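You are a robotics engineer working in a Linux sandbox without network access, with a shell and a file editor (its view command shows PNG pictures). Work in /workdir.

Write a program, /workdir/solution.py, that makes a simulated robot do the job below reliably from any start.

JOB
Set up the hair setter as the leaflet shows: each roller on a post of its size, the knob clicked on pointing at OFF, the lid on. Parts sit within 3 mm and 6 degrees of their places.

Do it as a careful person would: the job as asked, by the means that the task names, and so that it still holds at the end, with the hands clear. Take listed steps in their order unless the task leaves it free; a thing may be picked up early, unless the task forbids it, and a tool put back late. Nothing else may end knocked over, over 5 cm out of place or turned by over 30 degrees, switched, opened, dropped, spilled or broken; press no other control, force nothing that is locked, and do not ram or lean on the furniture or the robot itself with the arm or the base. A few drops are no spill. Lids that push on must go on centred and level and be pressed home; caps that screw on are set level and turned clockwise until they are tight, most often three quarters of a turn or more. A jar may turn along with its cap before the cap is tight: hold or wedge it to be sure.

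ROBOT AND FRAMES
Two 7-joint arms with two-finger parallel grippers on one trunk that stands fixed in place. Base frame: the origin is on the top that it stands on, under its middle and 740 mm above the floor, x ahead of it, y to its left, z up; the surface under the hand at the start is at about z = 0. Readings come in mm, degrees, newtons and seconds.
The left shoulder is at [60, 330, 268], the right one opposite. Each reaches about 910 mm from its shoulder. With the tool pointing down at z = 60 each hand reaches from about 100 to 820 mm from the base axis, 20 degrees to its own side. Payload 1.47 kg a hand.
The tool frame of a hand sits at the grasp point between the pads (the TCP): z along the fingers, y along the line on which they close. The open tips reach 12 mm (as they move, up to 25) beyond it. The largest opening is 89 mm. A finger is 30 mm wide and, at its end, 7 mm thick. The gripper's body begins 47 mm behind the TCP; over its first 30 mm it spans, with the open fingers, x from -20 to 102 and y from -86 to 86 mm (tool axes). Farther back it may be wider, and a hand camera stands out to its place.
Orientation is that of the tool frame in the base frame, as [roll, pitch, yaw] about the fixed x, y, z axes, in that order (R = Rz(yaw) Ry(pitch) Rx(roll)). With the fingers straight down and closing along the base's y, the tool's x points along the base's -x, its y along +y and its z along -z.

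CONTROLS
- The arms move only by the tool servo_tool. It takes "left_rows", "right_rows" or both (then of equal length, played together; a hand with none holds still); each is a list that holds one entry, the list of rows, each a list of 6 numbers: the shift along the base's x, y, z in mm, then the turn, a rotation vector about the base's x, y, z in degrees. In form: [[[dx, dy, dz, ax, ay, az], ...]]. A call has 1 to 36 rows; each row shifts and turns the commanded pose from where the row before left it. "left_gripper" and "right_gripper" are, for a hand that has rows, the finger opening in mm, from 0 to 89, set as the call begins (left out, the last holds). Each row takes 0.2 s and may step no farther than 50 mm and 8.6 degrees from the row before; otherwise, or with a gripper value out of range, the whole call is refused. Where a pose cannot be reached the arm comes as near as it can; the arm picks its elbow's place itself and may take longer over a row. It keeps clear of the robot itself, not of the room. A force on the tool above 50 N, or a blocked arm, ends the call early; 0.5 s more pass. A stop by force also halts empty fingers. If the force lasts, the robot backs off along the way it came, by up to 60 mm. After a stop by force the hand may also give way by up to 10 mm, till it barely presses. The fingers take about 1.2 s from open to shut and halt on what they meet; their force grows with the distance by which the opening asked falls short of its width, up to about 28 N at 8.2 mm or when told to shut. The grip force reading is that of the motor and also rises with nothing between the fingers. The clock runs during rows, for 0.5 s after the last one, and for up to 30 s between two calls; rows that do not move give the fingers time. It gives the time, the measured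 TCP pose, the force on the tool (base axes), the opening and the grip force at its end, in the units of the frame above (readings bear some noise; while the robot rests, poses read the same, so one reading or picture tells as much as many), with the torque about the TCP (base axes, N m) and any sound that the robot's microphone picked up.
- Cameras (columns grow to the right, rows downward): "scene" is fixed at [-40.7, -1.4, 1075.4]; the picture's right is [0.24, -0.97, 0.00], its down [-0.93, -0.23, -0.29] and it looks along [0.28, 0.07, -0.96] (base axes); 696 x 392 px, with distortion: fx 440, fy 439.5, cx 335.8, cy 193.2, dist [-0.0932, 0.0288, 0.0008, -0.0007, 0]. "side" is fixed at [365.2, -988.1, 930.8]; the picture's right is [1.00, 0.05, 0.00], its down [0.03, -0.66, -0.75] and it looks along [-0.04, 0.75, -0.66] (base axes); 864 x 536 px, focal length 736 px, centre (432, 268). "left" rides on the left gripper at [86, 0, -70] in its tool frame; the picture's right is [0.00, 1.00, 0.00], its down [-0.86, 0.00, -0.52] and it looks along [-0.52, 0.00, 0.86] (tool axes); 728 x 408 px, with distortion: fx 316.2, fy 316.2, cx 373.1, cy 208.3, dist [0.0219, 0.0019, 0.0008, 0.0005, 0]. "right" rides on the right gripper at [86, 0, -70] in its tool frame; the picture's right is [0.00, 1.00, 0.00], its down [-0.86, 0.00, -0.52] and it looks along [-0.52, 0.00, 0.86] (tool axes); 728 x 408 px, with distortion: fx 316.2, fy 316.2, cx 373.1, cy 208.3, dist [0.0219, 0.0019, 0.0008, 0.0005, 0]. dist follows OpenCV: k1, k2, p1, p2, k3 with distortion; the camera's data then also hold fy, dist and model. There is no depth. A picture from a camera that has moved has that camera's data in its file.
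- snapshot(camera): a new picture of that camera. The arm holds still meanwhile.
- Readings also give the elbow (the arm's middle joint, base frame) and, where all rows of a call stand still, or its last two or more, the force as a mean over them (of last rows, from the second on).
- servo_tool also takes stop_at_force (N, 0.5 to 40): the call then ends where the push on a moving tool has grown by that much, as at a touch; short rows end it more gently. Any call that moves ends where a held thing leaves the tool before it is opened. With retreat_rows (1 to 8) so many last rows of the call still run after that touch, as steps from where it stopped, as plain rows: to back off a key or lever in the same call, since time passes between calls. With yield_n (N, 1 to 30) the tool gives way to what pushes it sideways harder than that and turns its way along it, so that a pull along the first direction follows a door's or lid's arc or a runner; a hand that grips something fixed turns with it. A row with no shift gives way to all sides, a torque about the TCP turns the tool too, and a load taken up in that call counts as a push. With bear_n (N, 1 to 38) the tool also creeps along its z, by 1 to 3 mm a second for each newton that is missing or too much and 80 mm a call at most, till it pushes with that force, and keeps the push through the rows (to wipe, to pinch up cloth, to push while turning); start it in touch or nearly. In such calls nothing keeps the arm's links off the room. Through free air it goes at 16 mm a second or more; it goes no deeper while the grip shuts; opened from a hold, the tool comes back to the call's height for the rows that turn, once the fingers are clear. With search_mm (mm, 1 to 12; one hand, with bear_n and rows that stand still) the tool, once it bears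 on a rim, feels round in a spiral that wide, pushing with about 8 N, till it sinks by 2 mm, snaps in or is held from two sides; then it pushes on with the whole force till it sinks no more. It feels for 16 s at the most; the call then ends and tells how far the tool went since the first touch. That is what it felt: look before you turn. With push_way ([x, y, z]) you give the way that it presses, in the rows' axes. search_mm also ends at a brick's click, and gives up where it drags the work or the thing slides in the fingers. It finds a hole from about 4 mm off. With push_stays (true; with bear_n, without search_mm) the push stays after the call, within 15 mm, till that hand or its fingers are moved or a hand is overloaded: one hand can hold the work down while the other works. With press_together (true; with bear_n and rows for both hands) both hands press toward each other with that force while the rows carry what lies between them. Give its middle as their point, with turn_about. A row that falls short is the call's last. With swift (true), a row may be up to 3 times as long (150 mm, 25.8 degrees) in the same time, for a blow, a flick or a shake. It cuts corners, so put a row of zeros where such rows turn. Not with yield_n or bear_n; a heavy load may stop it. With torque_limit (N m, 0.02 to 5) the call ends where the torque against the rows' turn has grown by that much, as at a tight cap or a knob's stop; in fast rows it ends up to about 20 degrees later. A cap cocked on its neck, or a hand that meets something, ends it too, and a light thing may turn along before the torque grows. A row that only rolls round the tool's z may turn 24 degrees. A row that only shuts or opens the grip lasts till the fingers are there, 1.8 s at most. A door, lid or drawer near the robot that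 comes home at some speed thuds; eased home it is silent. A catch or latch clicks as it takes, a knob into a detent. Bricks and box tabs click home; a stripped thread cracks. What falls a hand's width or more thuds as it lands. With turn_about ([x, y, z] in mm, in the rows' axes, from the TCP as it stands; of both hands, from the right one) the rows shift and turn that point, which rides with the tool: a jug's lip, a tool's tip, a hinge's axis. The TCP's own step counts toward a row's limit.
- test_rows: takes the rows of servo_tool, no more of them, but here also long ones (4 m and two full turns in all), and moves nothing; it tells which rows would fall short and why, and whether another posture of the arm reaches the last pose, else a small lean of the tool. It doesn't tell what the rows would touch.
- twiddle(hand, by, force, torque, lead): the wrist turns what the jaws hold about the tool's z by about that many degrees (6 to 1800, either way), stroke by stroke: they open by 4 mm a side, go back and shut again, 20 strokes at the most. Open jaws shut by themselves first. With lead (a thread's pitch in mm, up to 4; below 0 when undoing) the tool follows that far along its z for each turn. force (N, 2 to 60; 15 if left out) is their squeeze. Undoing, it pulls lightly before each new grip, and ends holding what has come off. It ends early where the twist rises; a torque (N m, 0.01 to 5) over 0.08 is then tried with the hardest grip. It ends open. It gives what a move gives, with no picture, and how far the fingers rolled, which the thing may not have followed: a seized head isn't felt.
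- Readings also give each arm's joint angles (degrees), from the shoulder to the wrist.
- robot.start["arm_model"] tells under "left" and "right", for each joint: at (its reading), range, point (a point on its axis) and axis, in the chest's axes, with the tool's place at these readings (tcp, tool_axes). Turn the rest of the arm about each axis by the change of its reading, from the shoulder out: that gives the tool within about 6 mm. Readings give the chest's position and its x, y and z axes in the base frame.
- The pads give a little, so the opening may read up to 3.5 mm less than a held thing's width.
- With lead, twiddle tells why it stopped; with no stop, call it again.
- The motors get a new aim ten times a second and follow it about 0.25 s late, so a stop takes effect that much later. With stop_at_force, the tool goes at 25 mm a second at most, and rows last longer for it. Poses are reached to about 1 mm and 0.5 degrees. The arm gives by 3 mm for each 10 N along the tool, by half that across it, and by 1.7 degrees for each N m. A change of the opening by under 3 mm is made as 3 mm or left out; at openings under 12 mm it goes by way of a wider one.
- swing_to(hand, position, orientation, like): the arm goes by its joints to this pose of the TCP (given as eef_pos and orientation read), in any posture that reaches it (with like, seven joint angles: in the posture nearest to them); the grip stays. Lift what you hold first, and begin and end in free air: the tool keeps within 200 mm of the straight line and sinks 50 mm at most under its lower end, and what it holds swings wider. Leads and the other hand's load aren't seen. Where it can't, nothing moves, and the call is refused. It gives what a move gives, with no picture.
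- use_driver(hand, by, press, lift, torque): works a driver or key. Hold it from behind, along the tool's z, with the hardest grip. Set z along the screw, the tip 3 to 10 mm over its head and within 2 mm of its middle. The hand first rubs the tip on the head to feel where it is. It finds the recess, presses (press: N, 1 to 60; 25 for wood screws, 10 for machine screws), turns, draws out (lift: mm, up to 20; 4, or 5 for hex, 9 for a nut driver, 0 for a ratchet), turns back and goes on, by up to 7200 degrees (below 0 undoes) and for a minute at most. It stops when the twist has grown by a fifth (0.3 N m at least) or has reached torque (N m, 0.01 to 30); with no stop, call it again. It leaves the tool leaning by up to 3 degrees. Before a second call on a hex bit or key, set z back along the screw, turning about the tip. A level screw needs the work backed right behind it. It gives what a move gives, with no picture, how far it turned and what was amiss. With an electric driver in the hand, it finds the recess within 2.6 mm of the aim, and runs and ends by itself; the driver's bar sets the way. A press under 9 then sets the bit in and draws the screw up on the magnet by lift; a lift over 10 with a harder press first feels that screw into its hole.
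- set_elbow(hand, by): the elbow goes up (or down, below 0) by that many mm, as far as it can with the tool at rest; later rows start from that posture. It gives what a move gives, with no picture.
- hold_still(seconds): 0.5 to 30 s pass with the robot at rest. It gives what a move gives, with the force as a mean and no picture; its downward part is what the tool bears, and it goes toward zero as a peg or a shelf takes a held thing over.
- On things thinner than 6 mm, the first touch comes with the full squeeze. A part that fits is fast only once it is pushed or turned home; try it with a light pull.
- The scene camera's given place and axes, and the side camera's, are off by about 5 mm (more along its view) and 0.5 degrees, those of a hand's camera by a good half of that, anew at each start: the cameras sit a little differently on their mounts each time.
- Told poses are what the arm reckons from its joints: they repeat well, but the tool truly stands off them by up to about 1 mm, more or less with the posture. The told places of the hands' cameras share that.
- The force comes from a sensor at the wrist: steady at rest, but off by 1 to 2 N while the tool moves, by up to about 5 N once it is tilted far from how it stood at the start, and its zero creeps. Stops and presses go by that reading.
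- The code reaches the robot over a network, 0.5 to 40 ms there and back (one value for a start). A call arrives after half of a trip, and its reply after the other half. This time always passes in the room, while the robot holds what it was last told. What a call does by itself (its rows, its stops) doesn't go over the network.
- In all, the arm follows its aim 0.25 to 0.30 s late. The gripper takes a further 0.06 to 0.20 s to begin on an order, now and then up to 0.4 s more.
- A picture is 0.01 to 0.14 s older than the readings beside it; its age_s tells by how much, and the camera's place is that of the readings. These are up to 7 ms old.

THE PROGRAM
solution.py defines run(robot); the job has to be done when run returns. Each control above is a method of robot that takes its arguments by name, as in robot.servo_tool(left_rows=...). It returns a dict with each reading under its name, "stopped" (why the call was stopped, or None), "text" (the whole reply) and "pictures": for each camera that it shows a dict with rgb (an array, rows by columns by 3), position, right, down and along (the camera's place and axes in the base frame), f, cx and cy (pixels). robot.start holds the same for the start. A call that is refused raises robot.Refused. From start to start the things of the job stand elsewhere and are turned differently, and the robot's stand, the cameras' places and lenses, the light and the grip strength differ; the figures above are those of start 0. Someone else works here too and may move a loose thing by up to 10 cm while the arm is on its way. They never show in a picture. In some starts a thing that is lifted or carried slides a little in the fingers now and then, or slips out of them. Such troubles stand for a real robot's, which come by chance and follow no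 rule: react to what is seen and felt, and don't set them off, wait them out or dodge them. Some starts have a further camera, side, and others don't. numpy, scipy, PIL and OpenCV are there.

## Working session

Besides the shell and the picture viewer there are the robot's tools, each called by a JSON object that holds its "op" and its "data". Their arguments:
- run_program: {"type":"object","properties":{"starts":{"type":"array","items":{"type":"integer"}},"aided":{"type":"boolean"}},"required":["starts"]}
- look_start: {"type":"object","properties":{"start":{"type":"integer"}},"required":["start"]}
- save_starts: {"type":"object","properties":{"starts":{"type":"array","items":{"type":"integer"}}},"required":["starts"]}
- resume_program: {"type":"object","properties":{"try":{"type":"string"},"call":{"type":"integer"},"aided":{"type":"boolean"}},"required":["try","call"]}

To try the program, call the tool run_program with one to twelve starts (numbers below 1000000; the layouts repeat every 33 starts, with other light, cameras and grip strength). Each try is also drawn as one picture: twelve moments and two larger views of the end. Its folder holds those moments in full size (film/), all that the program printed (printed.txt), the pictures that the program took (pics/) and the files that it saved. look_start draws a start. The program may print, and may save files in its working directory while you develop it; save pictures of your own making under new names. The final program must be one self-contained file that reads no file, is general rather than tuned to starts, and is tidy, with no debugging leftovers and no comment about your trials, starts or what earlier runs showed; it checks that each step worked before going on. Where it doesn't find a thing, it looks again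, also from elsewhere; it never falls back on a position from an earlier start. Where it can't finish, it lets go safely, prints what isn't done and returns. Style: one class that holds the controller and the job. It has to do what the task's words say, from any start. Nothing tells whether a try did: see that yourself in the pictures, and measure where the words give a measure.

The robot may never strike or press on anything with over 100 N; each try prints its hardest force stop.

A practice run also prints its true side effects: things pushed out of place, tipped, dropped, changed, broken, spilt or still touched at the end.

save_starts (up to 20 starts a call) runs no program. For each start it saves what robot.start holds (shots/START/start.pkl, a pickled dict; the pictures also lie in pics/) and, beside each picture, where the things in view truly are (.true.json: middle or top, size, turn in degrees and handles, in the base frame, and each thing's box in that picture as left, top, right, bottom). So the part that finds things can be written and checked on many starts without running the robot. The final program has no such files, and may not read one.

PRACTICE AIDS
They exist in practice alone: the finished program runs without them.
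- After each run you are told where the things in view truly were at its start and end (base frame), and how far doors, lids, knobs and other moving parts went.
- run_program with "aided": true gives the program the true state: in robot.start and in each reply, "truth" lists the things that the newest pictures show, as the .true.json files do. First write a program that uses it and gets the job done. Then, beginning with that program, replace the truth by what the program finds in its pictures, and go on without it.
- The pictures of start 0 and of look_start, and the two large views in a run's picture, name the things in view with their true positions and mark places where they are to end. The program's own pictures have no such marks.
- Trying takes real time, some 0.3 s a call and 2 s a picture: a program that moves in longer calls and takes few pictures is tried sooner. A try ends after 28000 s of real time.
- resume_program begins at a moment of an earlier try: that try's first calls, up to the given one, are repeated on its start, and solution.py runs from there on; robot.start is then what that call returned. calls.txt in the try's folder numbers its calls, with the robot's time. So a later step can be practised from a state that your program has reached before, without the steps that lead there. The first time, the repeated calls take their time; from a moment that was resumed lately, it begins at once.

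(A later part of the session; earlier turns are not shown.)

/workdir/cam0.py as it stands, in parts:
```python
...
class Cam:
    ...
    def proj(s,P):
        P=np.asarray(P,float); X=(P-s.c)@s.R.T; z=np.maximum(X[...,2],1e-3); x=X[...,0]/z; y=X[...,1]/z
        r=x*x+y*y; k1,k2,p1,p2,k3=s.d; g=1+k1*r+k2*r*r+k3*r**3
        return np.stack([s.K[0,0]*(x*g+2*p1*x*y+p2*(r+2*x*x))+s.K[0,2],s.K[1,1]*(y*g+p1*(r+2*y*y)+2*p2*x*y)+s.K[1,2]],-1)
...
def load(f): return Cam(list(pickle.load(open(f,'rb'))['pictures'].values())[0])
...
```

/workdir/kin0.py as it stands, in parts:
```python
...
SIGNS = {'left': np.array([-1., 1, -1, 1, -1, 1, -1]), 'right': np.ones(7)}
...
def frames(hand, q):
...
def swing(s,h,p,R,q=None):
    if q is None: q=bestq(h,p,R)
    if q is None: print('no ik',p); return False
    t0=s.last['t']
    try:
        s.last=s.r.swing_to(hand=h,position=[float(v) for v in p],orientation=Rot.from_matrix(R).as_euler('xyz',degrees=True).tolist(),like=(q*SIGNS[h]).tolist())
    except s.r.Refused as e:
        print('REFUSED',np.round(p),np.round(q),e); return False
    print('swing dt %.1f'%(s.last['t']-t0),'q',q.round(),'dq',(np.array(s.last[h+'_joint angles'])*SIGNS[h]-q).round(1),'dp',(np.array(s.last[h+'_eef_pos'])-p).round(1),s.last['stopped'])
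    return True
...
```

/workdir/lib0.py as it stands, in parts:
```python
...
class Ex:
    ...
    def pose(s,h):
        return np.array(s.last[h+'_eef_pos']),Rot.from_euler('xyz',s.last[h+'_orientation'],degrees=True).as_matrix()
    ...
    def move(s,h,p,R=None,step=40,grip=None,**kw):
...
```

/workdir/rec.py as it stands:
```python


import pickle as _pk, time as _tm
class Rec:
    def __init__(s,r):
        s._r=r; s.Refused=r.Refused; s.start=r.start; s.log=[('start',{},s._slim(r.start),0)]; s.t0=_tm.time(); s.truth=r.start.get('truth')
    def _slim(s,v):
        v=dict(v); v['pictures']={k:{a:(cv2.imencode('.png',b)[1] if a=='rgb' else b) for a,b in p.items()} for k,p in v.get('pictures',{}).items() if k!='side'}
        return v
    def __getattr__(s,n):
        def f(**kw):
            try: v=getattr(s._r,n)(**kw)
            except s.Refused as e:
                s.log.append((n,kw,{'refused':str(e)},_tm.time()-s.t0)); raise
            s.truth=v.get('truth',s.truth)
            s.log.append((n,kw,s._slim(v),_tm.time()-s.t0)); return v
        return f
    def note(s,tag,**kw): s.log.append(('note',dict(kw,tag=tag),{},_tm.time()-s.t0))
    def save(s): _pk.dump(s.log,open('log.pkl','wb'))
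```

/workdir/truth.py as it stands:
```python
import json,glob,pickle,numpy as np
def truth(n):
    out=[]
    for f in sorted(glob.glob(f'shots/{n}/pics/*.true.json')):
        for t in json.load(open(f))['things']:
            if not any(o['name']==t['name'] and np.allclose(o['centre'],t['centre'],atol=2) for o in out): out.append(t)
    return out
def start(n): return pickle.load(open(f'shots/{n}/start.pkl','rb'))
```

```bash
cd /workdir; tr -s ' ' < runs/006_start0/out.txt | sed 's/ dp.*None//; s/swing dt//' | cut -c1-150
```

```text
t 1.2 left [383.5 258.2 420. ] -> [383.0, 257.8, 419.8] [-179.9, 0.0, 180.0] F [-0.2, 0.0, 0.2] T [0.0, -0.03, 0.0] op 88.8 0.1 q [48.4, -28.9, -24.2,
t 2.6 right [454.3 -87.6 420. ] -> [454.2, -87.8, 419.4] [-180.0, 0.0, 180.0] F [0.4, 0.2, -0.3] T [-0.04, 0.07, -0.01] op 88.8 0.0 q [25.4, -0.1, 6.1
 1.7 q [ 0. -30. 0. 110. 0. 100. -100.] dq [ 0.1 0. -0.2 0. 0. 0.1 -0.1]
 2.7 q [ 0. -30. 0. 110. 0. 100. 0.] dq [-0.3 0.1 0.2 -0.1 0.1 0.1 0. ]
 1.0 q [ 0. -40. 0. 122. 0. 87. 0.] dq [-0.3 0.3 0.1 -0.3 0.2 0.3 -0.2]
 0.9 q [ 0. -50. 0. 122. 0. 87. 0.] dq [-0.3 -0.1 0.2 0.1 0.1 -0.1 -0.1]
 0.9 q [ 0. -55. 0. 122. 0. 87. 0.] dq [-0.3 0.1 0.2 -0.1 0.1 0.2 -0.1]
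 0.8 q [ 0. -60. 0. 122. 0. 87. 0.] dq [-0.3 -0.1 0.3 0.1 0.1 0. -0.1]
 1.0 q [ 0. -70. 0. 122. 0. 87. 0.] dq [-0.3 0. 0. 0. 0.2 0. 0. ]
 0.9 q [ 0. -80. 0. 122. 0. 87. 0.] dq [-0.3 -0.2 0. 0.1 0.2 0. 0. ]
 1.8 q [ 0. -30. 0. 110. 0. 100. 0.] dq [-0.4 0.2 0.3 -0.1 0.1 0.2 0. ]
 6.5 q [ 0. -60. 0. 122. 0. 87. 0.] dq [ -46.8 25.9 13.3 -25.7 -155.8 -177. 152. ]
 6.4 q [ 0. -30. 0. 110. 0. 100. 0.] dq [ 0. 0.2 0.1 -0.1 0. 0.1 0.2]
 3.4 q [ 34. 17. 9. 63. -3. 99. -136.] dq [-0.9 0.1 1.2 -0.1 -0.2 0. 0.3]
 8.0 q [ 0. -60. 0. 122. 0. 87. 0.] dq [ -47.1 25.7 13.3 -25.7 -155.6 -176.9 151.8]
t: 38.6
left_eef_pos: [383.2, 258.1, 419.4]
left_orientation: [-180.0, -0.1, 180.0]
left_wrist_force: [0.0, 0.2, 0.4]
left_torque: [-0.03, 0.0, 0.01]
left_opening: 88.8
left_grip_force: 0.0
left_joint 8.1]
right_eef_pos: [290.4, -330.3, 517.1]
right_orientation: [-179.9, -31.2, -0.1]
right_wrist_force: [-0.3, 0.1, 0.2]
right_torque: [-0.02, -0.05, -0.01]
right_opening: 88.8
right_grip_force: 0.1
right_joint angles: [-47.1, -34.3, 13.3, 96.3, -155.6, -89.9, 151.8]
right_elbow: [-14.9, -232.0, 539.0]
chest position: [0.1, 0.0, 268.1]
chest axes: [[1.0, 0.0, 0.0], [0.0, 1.0, 0.0], [0.0, 0.0, 1.0]]
 0.8 q [ 0. -60. 0. 122. 0. 87. 0.] dq [ -47.1 25.7 13.3 -25.7 -155.6 -176.9 151.7]
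 4.9 q [ 0. -30. 0. 110. 0. 100. 0.] dq [ 0.4 -0.1 -0.1 0.1 -0.2 -0.1 0.2]
 1.4 q [ 0. -50. 0. 75. 0. 100. 0.] dq [ 0.3 0. 0.1 -0.1 -0.3 0.1 0. ]
 2.1 q [-33. -19. 0. 137. 0. 62. -39.] dq [ 1.6 0.2 -1.6 -0.2 -0.5 0.3 0.2]
 4.8 q [ -3. 4. 7. 96. -5. 99. 168.] dq [-9.3 0.3 9.8 -0. -0.6 0.1 0.6]
 2.9 q [ 13. -3. -1. 121. 19. 71. 56.] dq [-2.7 0.1 2.6 -0.1 0.2 0.1 -0.1]
 2.2 q [-41. -18. -1. 118. -0. 80. 123.] dq [ 1. 0.2 -0.8 -0.2 -0.3 0.2 0.4]
 4.4 q [-17. -31. -1. 147. -1. 65. -62.] dq [ 0.7 -0.1 -0.5 0.1 -0.5 0. 0.8]
 2.0 q [ 2. -4. -1. 112. 1. 91. 2.] dq [-1.8 0.1 1.7 -0.1 0.1 0.1 0. ]
 2.7 q [ -1. -17. 0. 125. 21. 66. 104.] dq [-2.2 0.1 1.9 -0.1 0.7 0.2 -0.5]
 4.7 q [ 11. -39. 1. 141. 0. 78. -100.] dq [-0.1 -0.2 0. 0.2 0.1 -0.2 -0.2]
 1.4 q [ 44. -27. -1. 126. -20. 83. -83.] dq [-0.7 0.4 0.7 -0.3 0.2 0.2 -0.5]
 1.6 q [ 9. -45. -0. 153. -17. 60. -125.] dq [ 0.5 -0. -0.4 -0. -0.3 -0. 0.4]
 2.0 q [-40. -13. 2. 119. 1. 74. -68.] dq [ 1.8 0. -1.6 -0.1 -0.6 0.1 0.4]
 1.2 q [-47. -24. 1. 127. 20. 71. -73.] dq [-1.5 0.1 1.4 -0.2 0.4 0.4 -0.1]
 2.5 q [-53. -16. 2. 123. 8. 91. 21.] dq [-0.5 -0.1 0.4 -0. 0.1 0. -0.1]
 2.2 q [-19. -42. -0. 149. -0. 73. -52.] dq [ 0.9 -0.2 -0.6 0.1 -0.5 -0.1 0.5]
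 2.0 q [ -41. -18. -1. 123. 18. 84. -117.] dq [ 2.2 0.3 -2.1 -0.2 -0.4 0. 0.3]
 2.4 q [-55. -47. -0. 149. 11. 61. -33.] dq [ 1.8 -0.2 -1.4 0.3 -1.4 -0.5 1.4]
 2.7 q [ 23. -18. 1. 126. 16. 86. -132.] dq [ 0.4 -0. -0.2 -0. -0.1 -0. 0.2]
 5.4 q [ 25. -16. 1. 128. 21. 61. 104.] dq [-0.6 0.1 0.5 -0.1 0.1 0.2 -0.2]
 5.8 q [ -6. -26. -1. 127. -0. 80. -156.] dq [-0.5 -0.1 0.4 0.2 0.2 -0.1 -0.2]
 5.9 q [ 26. -26. -1. 144. 21. 52. 111.] dq [-2.5 -0.2 2.4 0. 1.3 0.1 -0.8]
 1.3 q [ 38. -9. -1. 128. -0. 61. 86.] dq [ 0.2 0.1 -0.2 -0. 0. 0.1 -0.1]
 2.7 q [-47. -27. 1. 129. 3. 57. -8.] dq [ 0.4 0. -0.4 -0. 0. 0.1 -0.2]
 2.1 q [-14. -14. 1. 128. 0. 66. 59.] dq [-0.6 0.1 0.7 -0. -0.1 0.1 0.4]
 1.4 q [ -0. -51. -0. 155. -10. 58. 28.] dq [-0.4 -0.2 0.4 0.1 0.3 -0. -0.4]
 1.3 q [ 14. -62. 0. 156. -1. 66. 4.] dq [-0.4 -0.3 0.5 0.3 0.3 -0.2 -0.1]
 1.4 q [ 5. -28. 1. 133. 11. 93. 30.] dq [-0.1 -0.1 0. 0.1 -0.1 -0. -0.2]
 3.2 q [ 24. -41. 0. 152. 0. 69. -100.] dq [ 1. 0.2 -0.8 -0.2 -0.6 0.2 0.7]
 1.6 q [ -5. -10. 1. 123. 0. 67. -91.] dq [ 1.2 0.1 -1.3 -0.2 -0.2 0.1 0.3]
 1.9 q [ -52. 2. 8. 112. 10. 83. -150.] dq [ 14.9 -0.2 -15.2 0.1 0.3 -0.1 -0.4]
 2.4 q [ 34. -20. -0. 127. -19. 81. -66.] dq [-0.6 -0. 0.6 -0. 0.2 0.1 0. ]
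 2.6 q [ 13. -14. 1. 119. 10. 93. 28.] dq [ 1.8 0.2 -1.6 -0.1 -0.3 0.1 0.3]
 2.3 q [ -1. -24. 0. 124. 0. 81. -53.] dq [ 0.9 -0.2 -0.7 0.2 -0.4 -0.2 0.2]
 4.0 q [ 45. -23. -1. 141. -21. 70. 116.] dq [ 0.3 0. -0.3 0.1 -0.2 -0. 0.1]
 4.7 q [-58. -14. -1. 126. -0. 69. -87.] dq [ 3.5 0.2 -3.2 -0.2 -0.8 0.2 0.6]
 2.1 q [-36. -37. 0. 142. 7. 56. -18.] dq [ 0.3 0. -0. 0. -0.5 -0. 0.5]
 4.1 q [-55. -13. 1. 124. 0. 69. 151.] dq [-1.7 -0. 1.5 -0. 0.4 -0.1 -0.4]
 5.4 q [ 25. -29. -0. 131. 20. 77. -91.] dq [ 1.4 -0.1 -1.1 0.1 -0.5 -0.3 0.5]
 1.2 q [ 27. -14. 1. 122. 0. 72. -96.] dq [-2. 0.2 1.8 -0.3 0.5 0.1 -0.6]
 3.0 q [-26. -8. -2. 123. -0. 65. 15.] dq [ 4.7 0. -4.6 -0.1 -0.5 0.1 0.4]
 3.1 q [ 44. -9. 1. 108. -14. 96. 136.] dq [-3.5 0. 3.2 -0.1 0.3 -0.1 -0.4]
```

```bash
cd /workdir; cat lib0.py kin0.py rec.py > solution.py; cat >> solution.py <<'E'
def run(robot):
    robot=Rec(robot); e=Ex(robot)
    import builtins,io,contextlib
    with contextlib.redirect_stdout(open('out.txt','w')):
      def go(q,h='right',quiet=False):
        q=np.array(q,float); p,R=frames(h,q)
        with contextlib.redirect_stdout(io.StringIO()) as f: e.swing(h,p[-1],R[-1],q)
        dq=np.array(e.last[h+'_joint angles'])*SIGNS[h]-q
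        if not quiet or np.abs(dq).max()>12: print(q.astype(int).tolist(),'elbow',p[3].astype(int).tolist(),'tcp',p[-1].astype(int).tolist(),'OK' if np.abs(dq).max()<12 else f.getvalue())
      with contextlib.redirect_stdout(io.StringIO()):
       for h,y in (('left',330),('right',-330)):
        p,R=e.pose(h); p[2]=420; e.move(h,p,step=48)
      go([0,-50,0,75,0,100,0],'left')
      for a in (0,60):
        H=[a,-30,0,110,0,100,0]
        for q in ([-50,0,122,0,87,0],[-55,0,122,0,87,0],[-58,0,122,0,87,0],[-60,0,122,0,87,0],[-60,3,122,2,87,10],[-60,0,122,0,118,0],[-60,0,150,0,90,0],[-60,0,150,0,60,0],[-70,0,162,0,88,0],[-80,0,166,0,94,0],[-60,0,75,0,100,0],[-80,0,122,0,87,0]):
            go(H,quiet=True); go([a]+q)
      for s in (-40,-45,-50):
        go([0,-30,0,110,0,100,0],quiet=True);go([0,s,0,122,0,87,0],quiet=True); print(s); go([0,-60,0,122,0,87,0])
    robot.save()
E
```

```text
(no output)
```

{"op": "run_program", "data": {"starts": [0], "aided": true}}

```text
start 0: the program ran to its end; ended at 147 s after 60 calls; force stops 0; side effects: none; picture: runs/007_start0/film.png
truly, at the start (base frame, mm): hair setter base middle [342.0, -48.0, 46.0], turned -91.0 degrees; large roller middle [388.0, 216.0, 31.0], turned 47.0 degrees; large roller middle [453.0, 350.0, 31.0], turned -33.0 degrees; large roller middle [281.0, 250.0, 31.0], turned -7.0 degrees; large roller middle [208.0, 449.0, 31.0], turned 123.0 degrees; medium roller middle [119.0, 169.0, 31.0], turned 69.0 degrees; medium roller middle [310.0, 155.0, 31.0], turned 32.0 degrees; medium roller middle [185.0, 327.0, 31.0], turned 110.0 degrees; medium roller middle [170.0, 379.0, 31.0], turned -55.0 degrees; small roller middle [163.0, 127.0, 31.0], turned -88.0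 degrees; small roller middle [534.0, 290.0, 31.0], turned -38.0 degrees; small roller middle [347.0, 295.0, 31.0], turned 24.0 degrees; small roller middle [466.0, 209.0, 31.0], turned -124.0 degrees; clip holder middle [176.0, 19.0, 21.0], turned -65.0 degrees; setter lid middle [332.0, -309.0, 48.0], turned -179.0 degrees; heat knob middle [90.0, -172.0, 9.0], turned -39.0 degrees
truly, at the end (base frame, mm): hair setter base middle [342.0, -48.0, 46.0], turned -91.0 degrees; large roller middle [388.0, 216.0, 31.0], turned 47.0 degrees; large roller middle [453.0, 350.0, 31.0], turned -33.0 degrees; large roller middle [281.0, 250.0, 31.0], turned -7.0 degrees; large roller middle [208.0, 449.0, 31.0], turned 123.0 degrees; medium roller middle [119.0, 169.0, 31.0], turned 69.0 degrees; medium roller middle [310.0, 155.0, 31.0], turned 32.0 degrees; medium roller middle [185.0, 327.0, 31.0], turned 110.0 degrees; medium roller middle [170.0, 379.0, 31.0], turned -55.0 degrees; small roller middle [163.0, 127.0, 31.0], turned -88.0 degrees; small roller middle [534.0, 290.0, 31.0], turned -38.0 degrees; small roller middle [347.0, 295.0, 31.0], turned 24.0 degrees; small roller middle [466.0, 209.0, 31.0], turned -124.0 degrees; clip holder middle [176.0, 19.0, 21.0], turned -65.0 degrees; setter lid middle [332.0, -309.0, 48.0], turned -179.0 degrees; heat knob middle [90.0, -172.0, 9.0], turned -39.0 degrees
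```

```bash
cd /workdir; tr -s ' ' < runs/007_start0/out.txt | sed 's/ dp.*None//; s/swing dt//' | cut -c1-250 | grep .
```

```text
[0, -50, 0, 75, 0, 100, 0] elbow [-130, 330, 496] tcp [189, 330, 760] OK
[0, -50, 0, 122, 0, 87, 0] elbow [-130, -330, 496] tcp [330, -330, 472] OK
[0, -55, 0, 122, 0, 87, 0] elbow [-149, -330, 479] tcp [311, -330, 495] OK
[0, -58, 0, 122, 0, 87, 0] elbow [-160, -330, 467] tcp [299, -330, 508] REFUSED [ 299. -330. 509.] [ 0. -58. 0. 122. 0. 87. 0.] it found no way there; nothing moved
[0, -60, 0, 122, 0, 87, 0] elbow [-167, -330, 459] tcp [290, -330, 516]  5.4 q [ 0. -60. 0. 122. 0. 87. 0.] dq [ -46.9 25.8 13.5 -25.8 -155.9 -177. 151.9]
[0, -60, 3, 122, 2, 87, 10] elbow [-167, -327, 459] tcp [290, -304, 516]  5.2 q [ 0. -60. 3. 122. 2. 87. 10.] dq [ 38.7 28.4 -10.9 -26.3 159. -174.9 -155.5]
[0, -30, 0, 110, 0, 100, 0] elbow [-41, -330, 547] tcp [358, -330, 436] REFUSED [ 359. -330. 437.] [ 0. -30. 0. 110. 0. 100. 0.] it found no way there; nothing moved
[0, -60, 0, 122, 0, 118, 0] elbow [-167, -330, 459] tcp [174, -330, 442] OK
[0, -60, 0, 150, 0, 90, 0] elbow [-167, -330, 459] tcp [251, -330, 290] OK
[0, -60, 0, 150, 0, 60, 0] elbow [-167, -330, 459] tcp [364, -330, 361] OK
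[0, -70, 0, 162, 0, 88, 0] elbow [-197, -330, 417] tcp [223, -330, 236] OK
[0, -80, 0, 166, 0, 94, 0] elbow [-219, -330, 370] tcp [192, -330, 224] OK
[0, -60, 0, 75, 0, 100, 0] elbow [-167, -330, 459] tcp [102, -330, 775]  2.5 q [ 0. -60. 0. 75. 0. 100. 0.] dq [-50.9 9.2 -22.8 -3.4 47.9 16.8 -32. ]
[0, -80, 0, 122, 0, 87, 0] elbow [-219, -330, 370] tcp [191, -330, 580]  5.0 q [ 0. -80. 0. 122. 0. 87. 0.] dq [ -35.2 30.6 -6.1 -25.6 -153.9 -177.8 149.5]
[60, -50, 0, 122, 0, 87, 0] elbow [-35, -495, 496] tcp [195, -95, 472] OK
[60, -55, 0, 122, 0, 87, 0] elbow [-44, -511, 479] tcp [185, -112, 495] OK
[60, -58, 0, 122, 0, 87, 0] elbow [-50, -521, 467] tcp [179, -122, 508]  5.5 q [ 60. -58. 0. 122. 0. 87. 0.] dq [ -45.5 25.6 15. -25.8 -157.5 -175.9 154.1]
[60, -60, 0, 122, 0, 87, 0] elbow [-53, -527, 459] tcp [175, -130, 516]  5.0 q [ 60. -60. 0. 122. 0. 87. 0.] dq [ -45.1 26. 13.1 -25.8 -156.9 -176.3 153.4]
[60, -60, 3, 122, 2, 87, 10] elbow [-56, -525, 459] tcp [152, -117, 516]  5.0 q [ 60. -60. 3. 122. 2. 87. 10.] dq [ 62. 25.7 -17.5 -25. 147.5 -179.9 -142.4]
[60, -60, 0, 122, 0, 118, 0] elbow [-53, -527, 459] tcp [117, -230, 442] OK
[60, -60, 0, 150, 0, 90, 0] elbow [-53, -527, 459] tcp [155, -164, 290] OK
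[60, -60, 0, 150, 0, 60, 0] elbow [-53, -527, 459] tcp [212, -66, 361] OK
[60, -70, 0, 162, 0, 88, 0] elbow [-68, -552, 417] tcp [141, -188, 236] OK
[60, -80, 0, 166, 0, 94, 0] elbow [-79, -571, 370] tcp [126, -214, 224] OK
[60, -60, 0, 75, 0, 100, 0] elbow [-53, -527, 459] tcp [81, -293, 775]  2.7 q [ 60. -60. 0. 75. 0. 100. 0.] dq [-61.9 13.9 -27.6 -5.3 58.4 24.4 -36.6]
[60, -80, 0, 122, 0, 87, 0] elbow [-79, -571, 370] tcp [125, -215, 580] REFUSED [ 126. -216. 581.] [ 60. -80. 0. 122. 0. 87. 0.] it found no way there; nothing moved
-40
[0, -60, 0, 122, 0, 87, 0] elbow [-167, -330, 459] tcp [290, -330, 516]  4.9 q [ 0. -60. 0. 122. 0. 87. 0.] dq [ -46.6 25.9 13.3 -25.7 -155.9 -176.8 152. ]
-45
[0, -60, 0, 122, 0, 87, 0] elbow [-167, -330, 459] tcp [290, -330, 516] OK
-50
[0, -60, 0, 122, 0, 87, 0] elbow [-167, -330, 459] tcp [290, -330, 516] OK
```

```bash
cd /workdir; cat > t5.py <<'E'
from cam0 import *
from truth import *
import collections
D=collections.defaultdict(list)
for n in range(40):
    s=start(n)
    for cam in ('left','right','scene'):
        c=Cam(s['pictures'][cam]); L=np.log(cv2.GaussianBlur(c.rgb.astype(np.float32),(0,0),0.7)+4)
        F=np.dstack([L[...,0]-L[...,1],L[...,2]-L[...,1],L.mean(2)])
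        g=(F[...,0]+F[...,1]<-0.22)&(F[...,0]<-0.05)&(F[...,0]>-0.45)
        if g.mean()<0.05: print('little green',n,cam,g.mean()); continue
        ref=np.median(F[g],0); D['ref'].append(ref[None]); F=F-ref
        D['table'].append(F[g][::50])
        def samp(name,P):
            uv=np.round(c.proj(P)).astype(int); ok=(uv[:,0]>0)&(uv[:,1]>0)&(uv[:,0]<F.shape[1])&(uv[:,1]<(265 if cam!='scene' else F.shape[0]))
            if cam!='scene' or 'roller' not in name: D[name].append(F[uv[ok,1],uv[ok,0]])
        for t in json.load(open(f'shots/{n}/pics/000_{cam}.true.json'))['things']:
            o=np.r_[t['centre'][:2],0]; a=np.linspace(0,6.28,12); ring=np.c_[np.cos(a),np.sin(a),0*a]; r=t['size'][0]/2
            tc=c.c-o; tc[2]=0; d=np.linalg.norm(tc); tc/=d
            y=np.radians(t['yaw']); R=np.array([[np.cos(y),np.sin(y),0],[-np.sin(y),np.cos(y),0],[0,0,1]])
            if 'roller' in t['name']:
                samp(t['name']+' top',o+ring*r*0.6+[0,0,62])
                if d>0.4*c.c[2]: samp(t['name']+' side',o+tc*r+np.outer(np.arange(15,50,4),[0,0,1]))
            elif 'knob' in t['name']: samp('knob',o+ring*7+[0,0,18])
            elif 'lid' in t['name']: samp('handle',o+ring*6+[0,0,95]); samp('lid',o+ring*45+[0,0,70])
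            elif 'clip' in t['name']:
                if d>0.3*c.c[2]: samp('holder',o+tc*25+np.outer(np.arange(15,28,4),[0,0,1]))
            elif 'base' in t['name']:
                samp('plate',o+np.array([[x,y,42] for x in(-86,-40,6) for y in(-55,-22,22,55)])@R); samp('cream',o+np.array([[x,y,40] for x in(78,125) for y in(-70,0)])@R)
np.set_printoptions(precision=2,suppress=True,linewidth=200)
for k,v in D.items():
    v=np.vstack(v); print(k.ljust(20),len(v),*np.percentile(v,[1,15,50,85,99] if k in('ref','table') else [10,25,50,75,90],axis=0).T)
E
python3 t5.py
```

```text
little green 3 scene 0.023688570255688483
little green 6 right 0.0013130252100840337
little green 9 left 0.004467652445593622
little green 9 right 0.0019123033828916181
little green 11 left 0.03559308338720103
little green 14 right 0.02784286791639733
little green 16 scene 0.0014661036828524513
little green 17 scene 0.01767021463757917
little green 19 right 0.0005252100840336134
little green 20 scene 0.028515716631480177
little green 21 left 0.011561355311355312
little green 22 scene 0.0028992200328407224
little green 24 scene 0.002426401595120807
little green 25 left 0.022058823529411766
little green 31 left 0.026011366084895498
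little green 37 scene 0.003742229650480882
ref                  104 [-0.15 -0.12 -0.09 -0.07 -0.05] [-0.24 -0.21 -0.18 -0.15 -0.11] [4.36 4.46 4.61 4.77 4.92]
table                198820 [-0.03 -0.01  0.    0.01  0.04] [-0.04 -0.02  0.    0.02  0.04] [-0.5  -0.17  0.    0.13  0.3 ]
plate                729 [0.19 0.25 0.28 0.3  0.31] [-0.03 -0.01  0.01  0.05  0.08] [-0.83 -0.75 -0.64 -0.49 -0.27]
cream                263 [0.14 0.15 0.15 0.15 0.16] [0.01 0.02 0.03 0.04 0.06] [0.3  0.37 0.44 0.52 0.6 ]
large roller top     1101 [0.34 0.41 0.44 0.45 0.46] [0.51 0.64 0.68 0.69 0.7 ] [-0.25 -0.16 -0.09 -0.04  0.01]
large roller side    705 [0.33 0.34 0.35 0.36 0.38] [0.53 0.55 0.56 0.57 0.59] [-0.66 -0.44 -0.3  -0.2  -0.12]
medium roller top    816 [0.44 0.53 0.57 0.59 0.6 ] [0.24 0.29 0.32 0.33 0.34] [0.09 0.17 0.26 0.32 0.37]
medium roller side   362 [0.49 0.5  0.51 0.53 0.54] [0.24 0.27 0.28 0.29 0.3 ] [-0.45 -0.29 -0.13 -0.01  0.07]
small roller top     1398 [-0.67 -0.63 -0.55 -0.28 -0.05] [0.07 0.13 0.15 0.16 0.17] [-0.26 -0.18 -0.1  -0.02  0.19]
small roller side    756 [-0.57 -0.54 -0.52 -0.49 -0.46] [0.12 0.14 0.15 0.16 0.16] [-0.76 -0.61 -0.49 -0.38 -0.3 ]
holder               84 [0.08 0.13 0.2  0.22 0.23] [-0.36 -0.31 -0.27 -0.18 -0.03] [-0.63 -0.54 -0.4  -0.26 -0.14]
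handle               735 [0.1  0.24 0.36 0.38 0.39] [-0.06 -0.05 -0.03  0.    0.11] [-0.6  -0.57 -0.52 -0.39  0.22]
lid                  751 [0.05 0.05 0.06 0.08 0.1 ] [0.01 0.02 0.02 0.04 0.16] [-0.14 -0.06 -0.01  0.05  0.53]
knob                 420 [0.06 0.13 0.26 0.33 0.36] [-0.05 -0.02  0.    0.04  0.08] [-0.59 -0.51 -0.35 -0.09  0.12]
```

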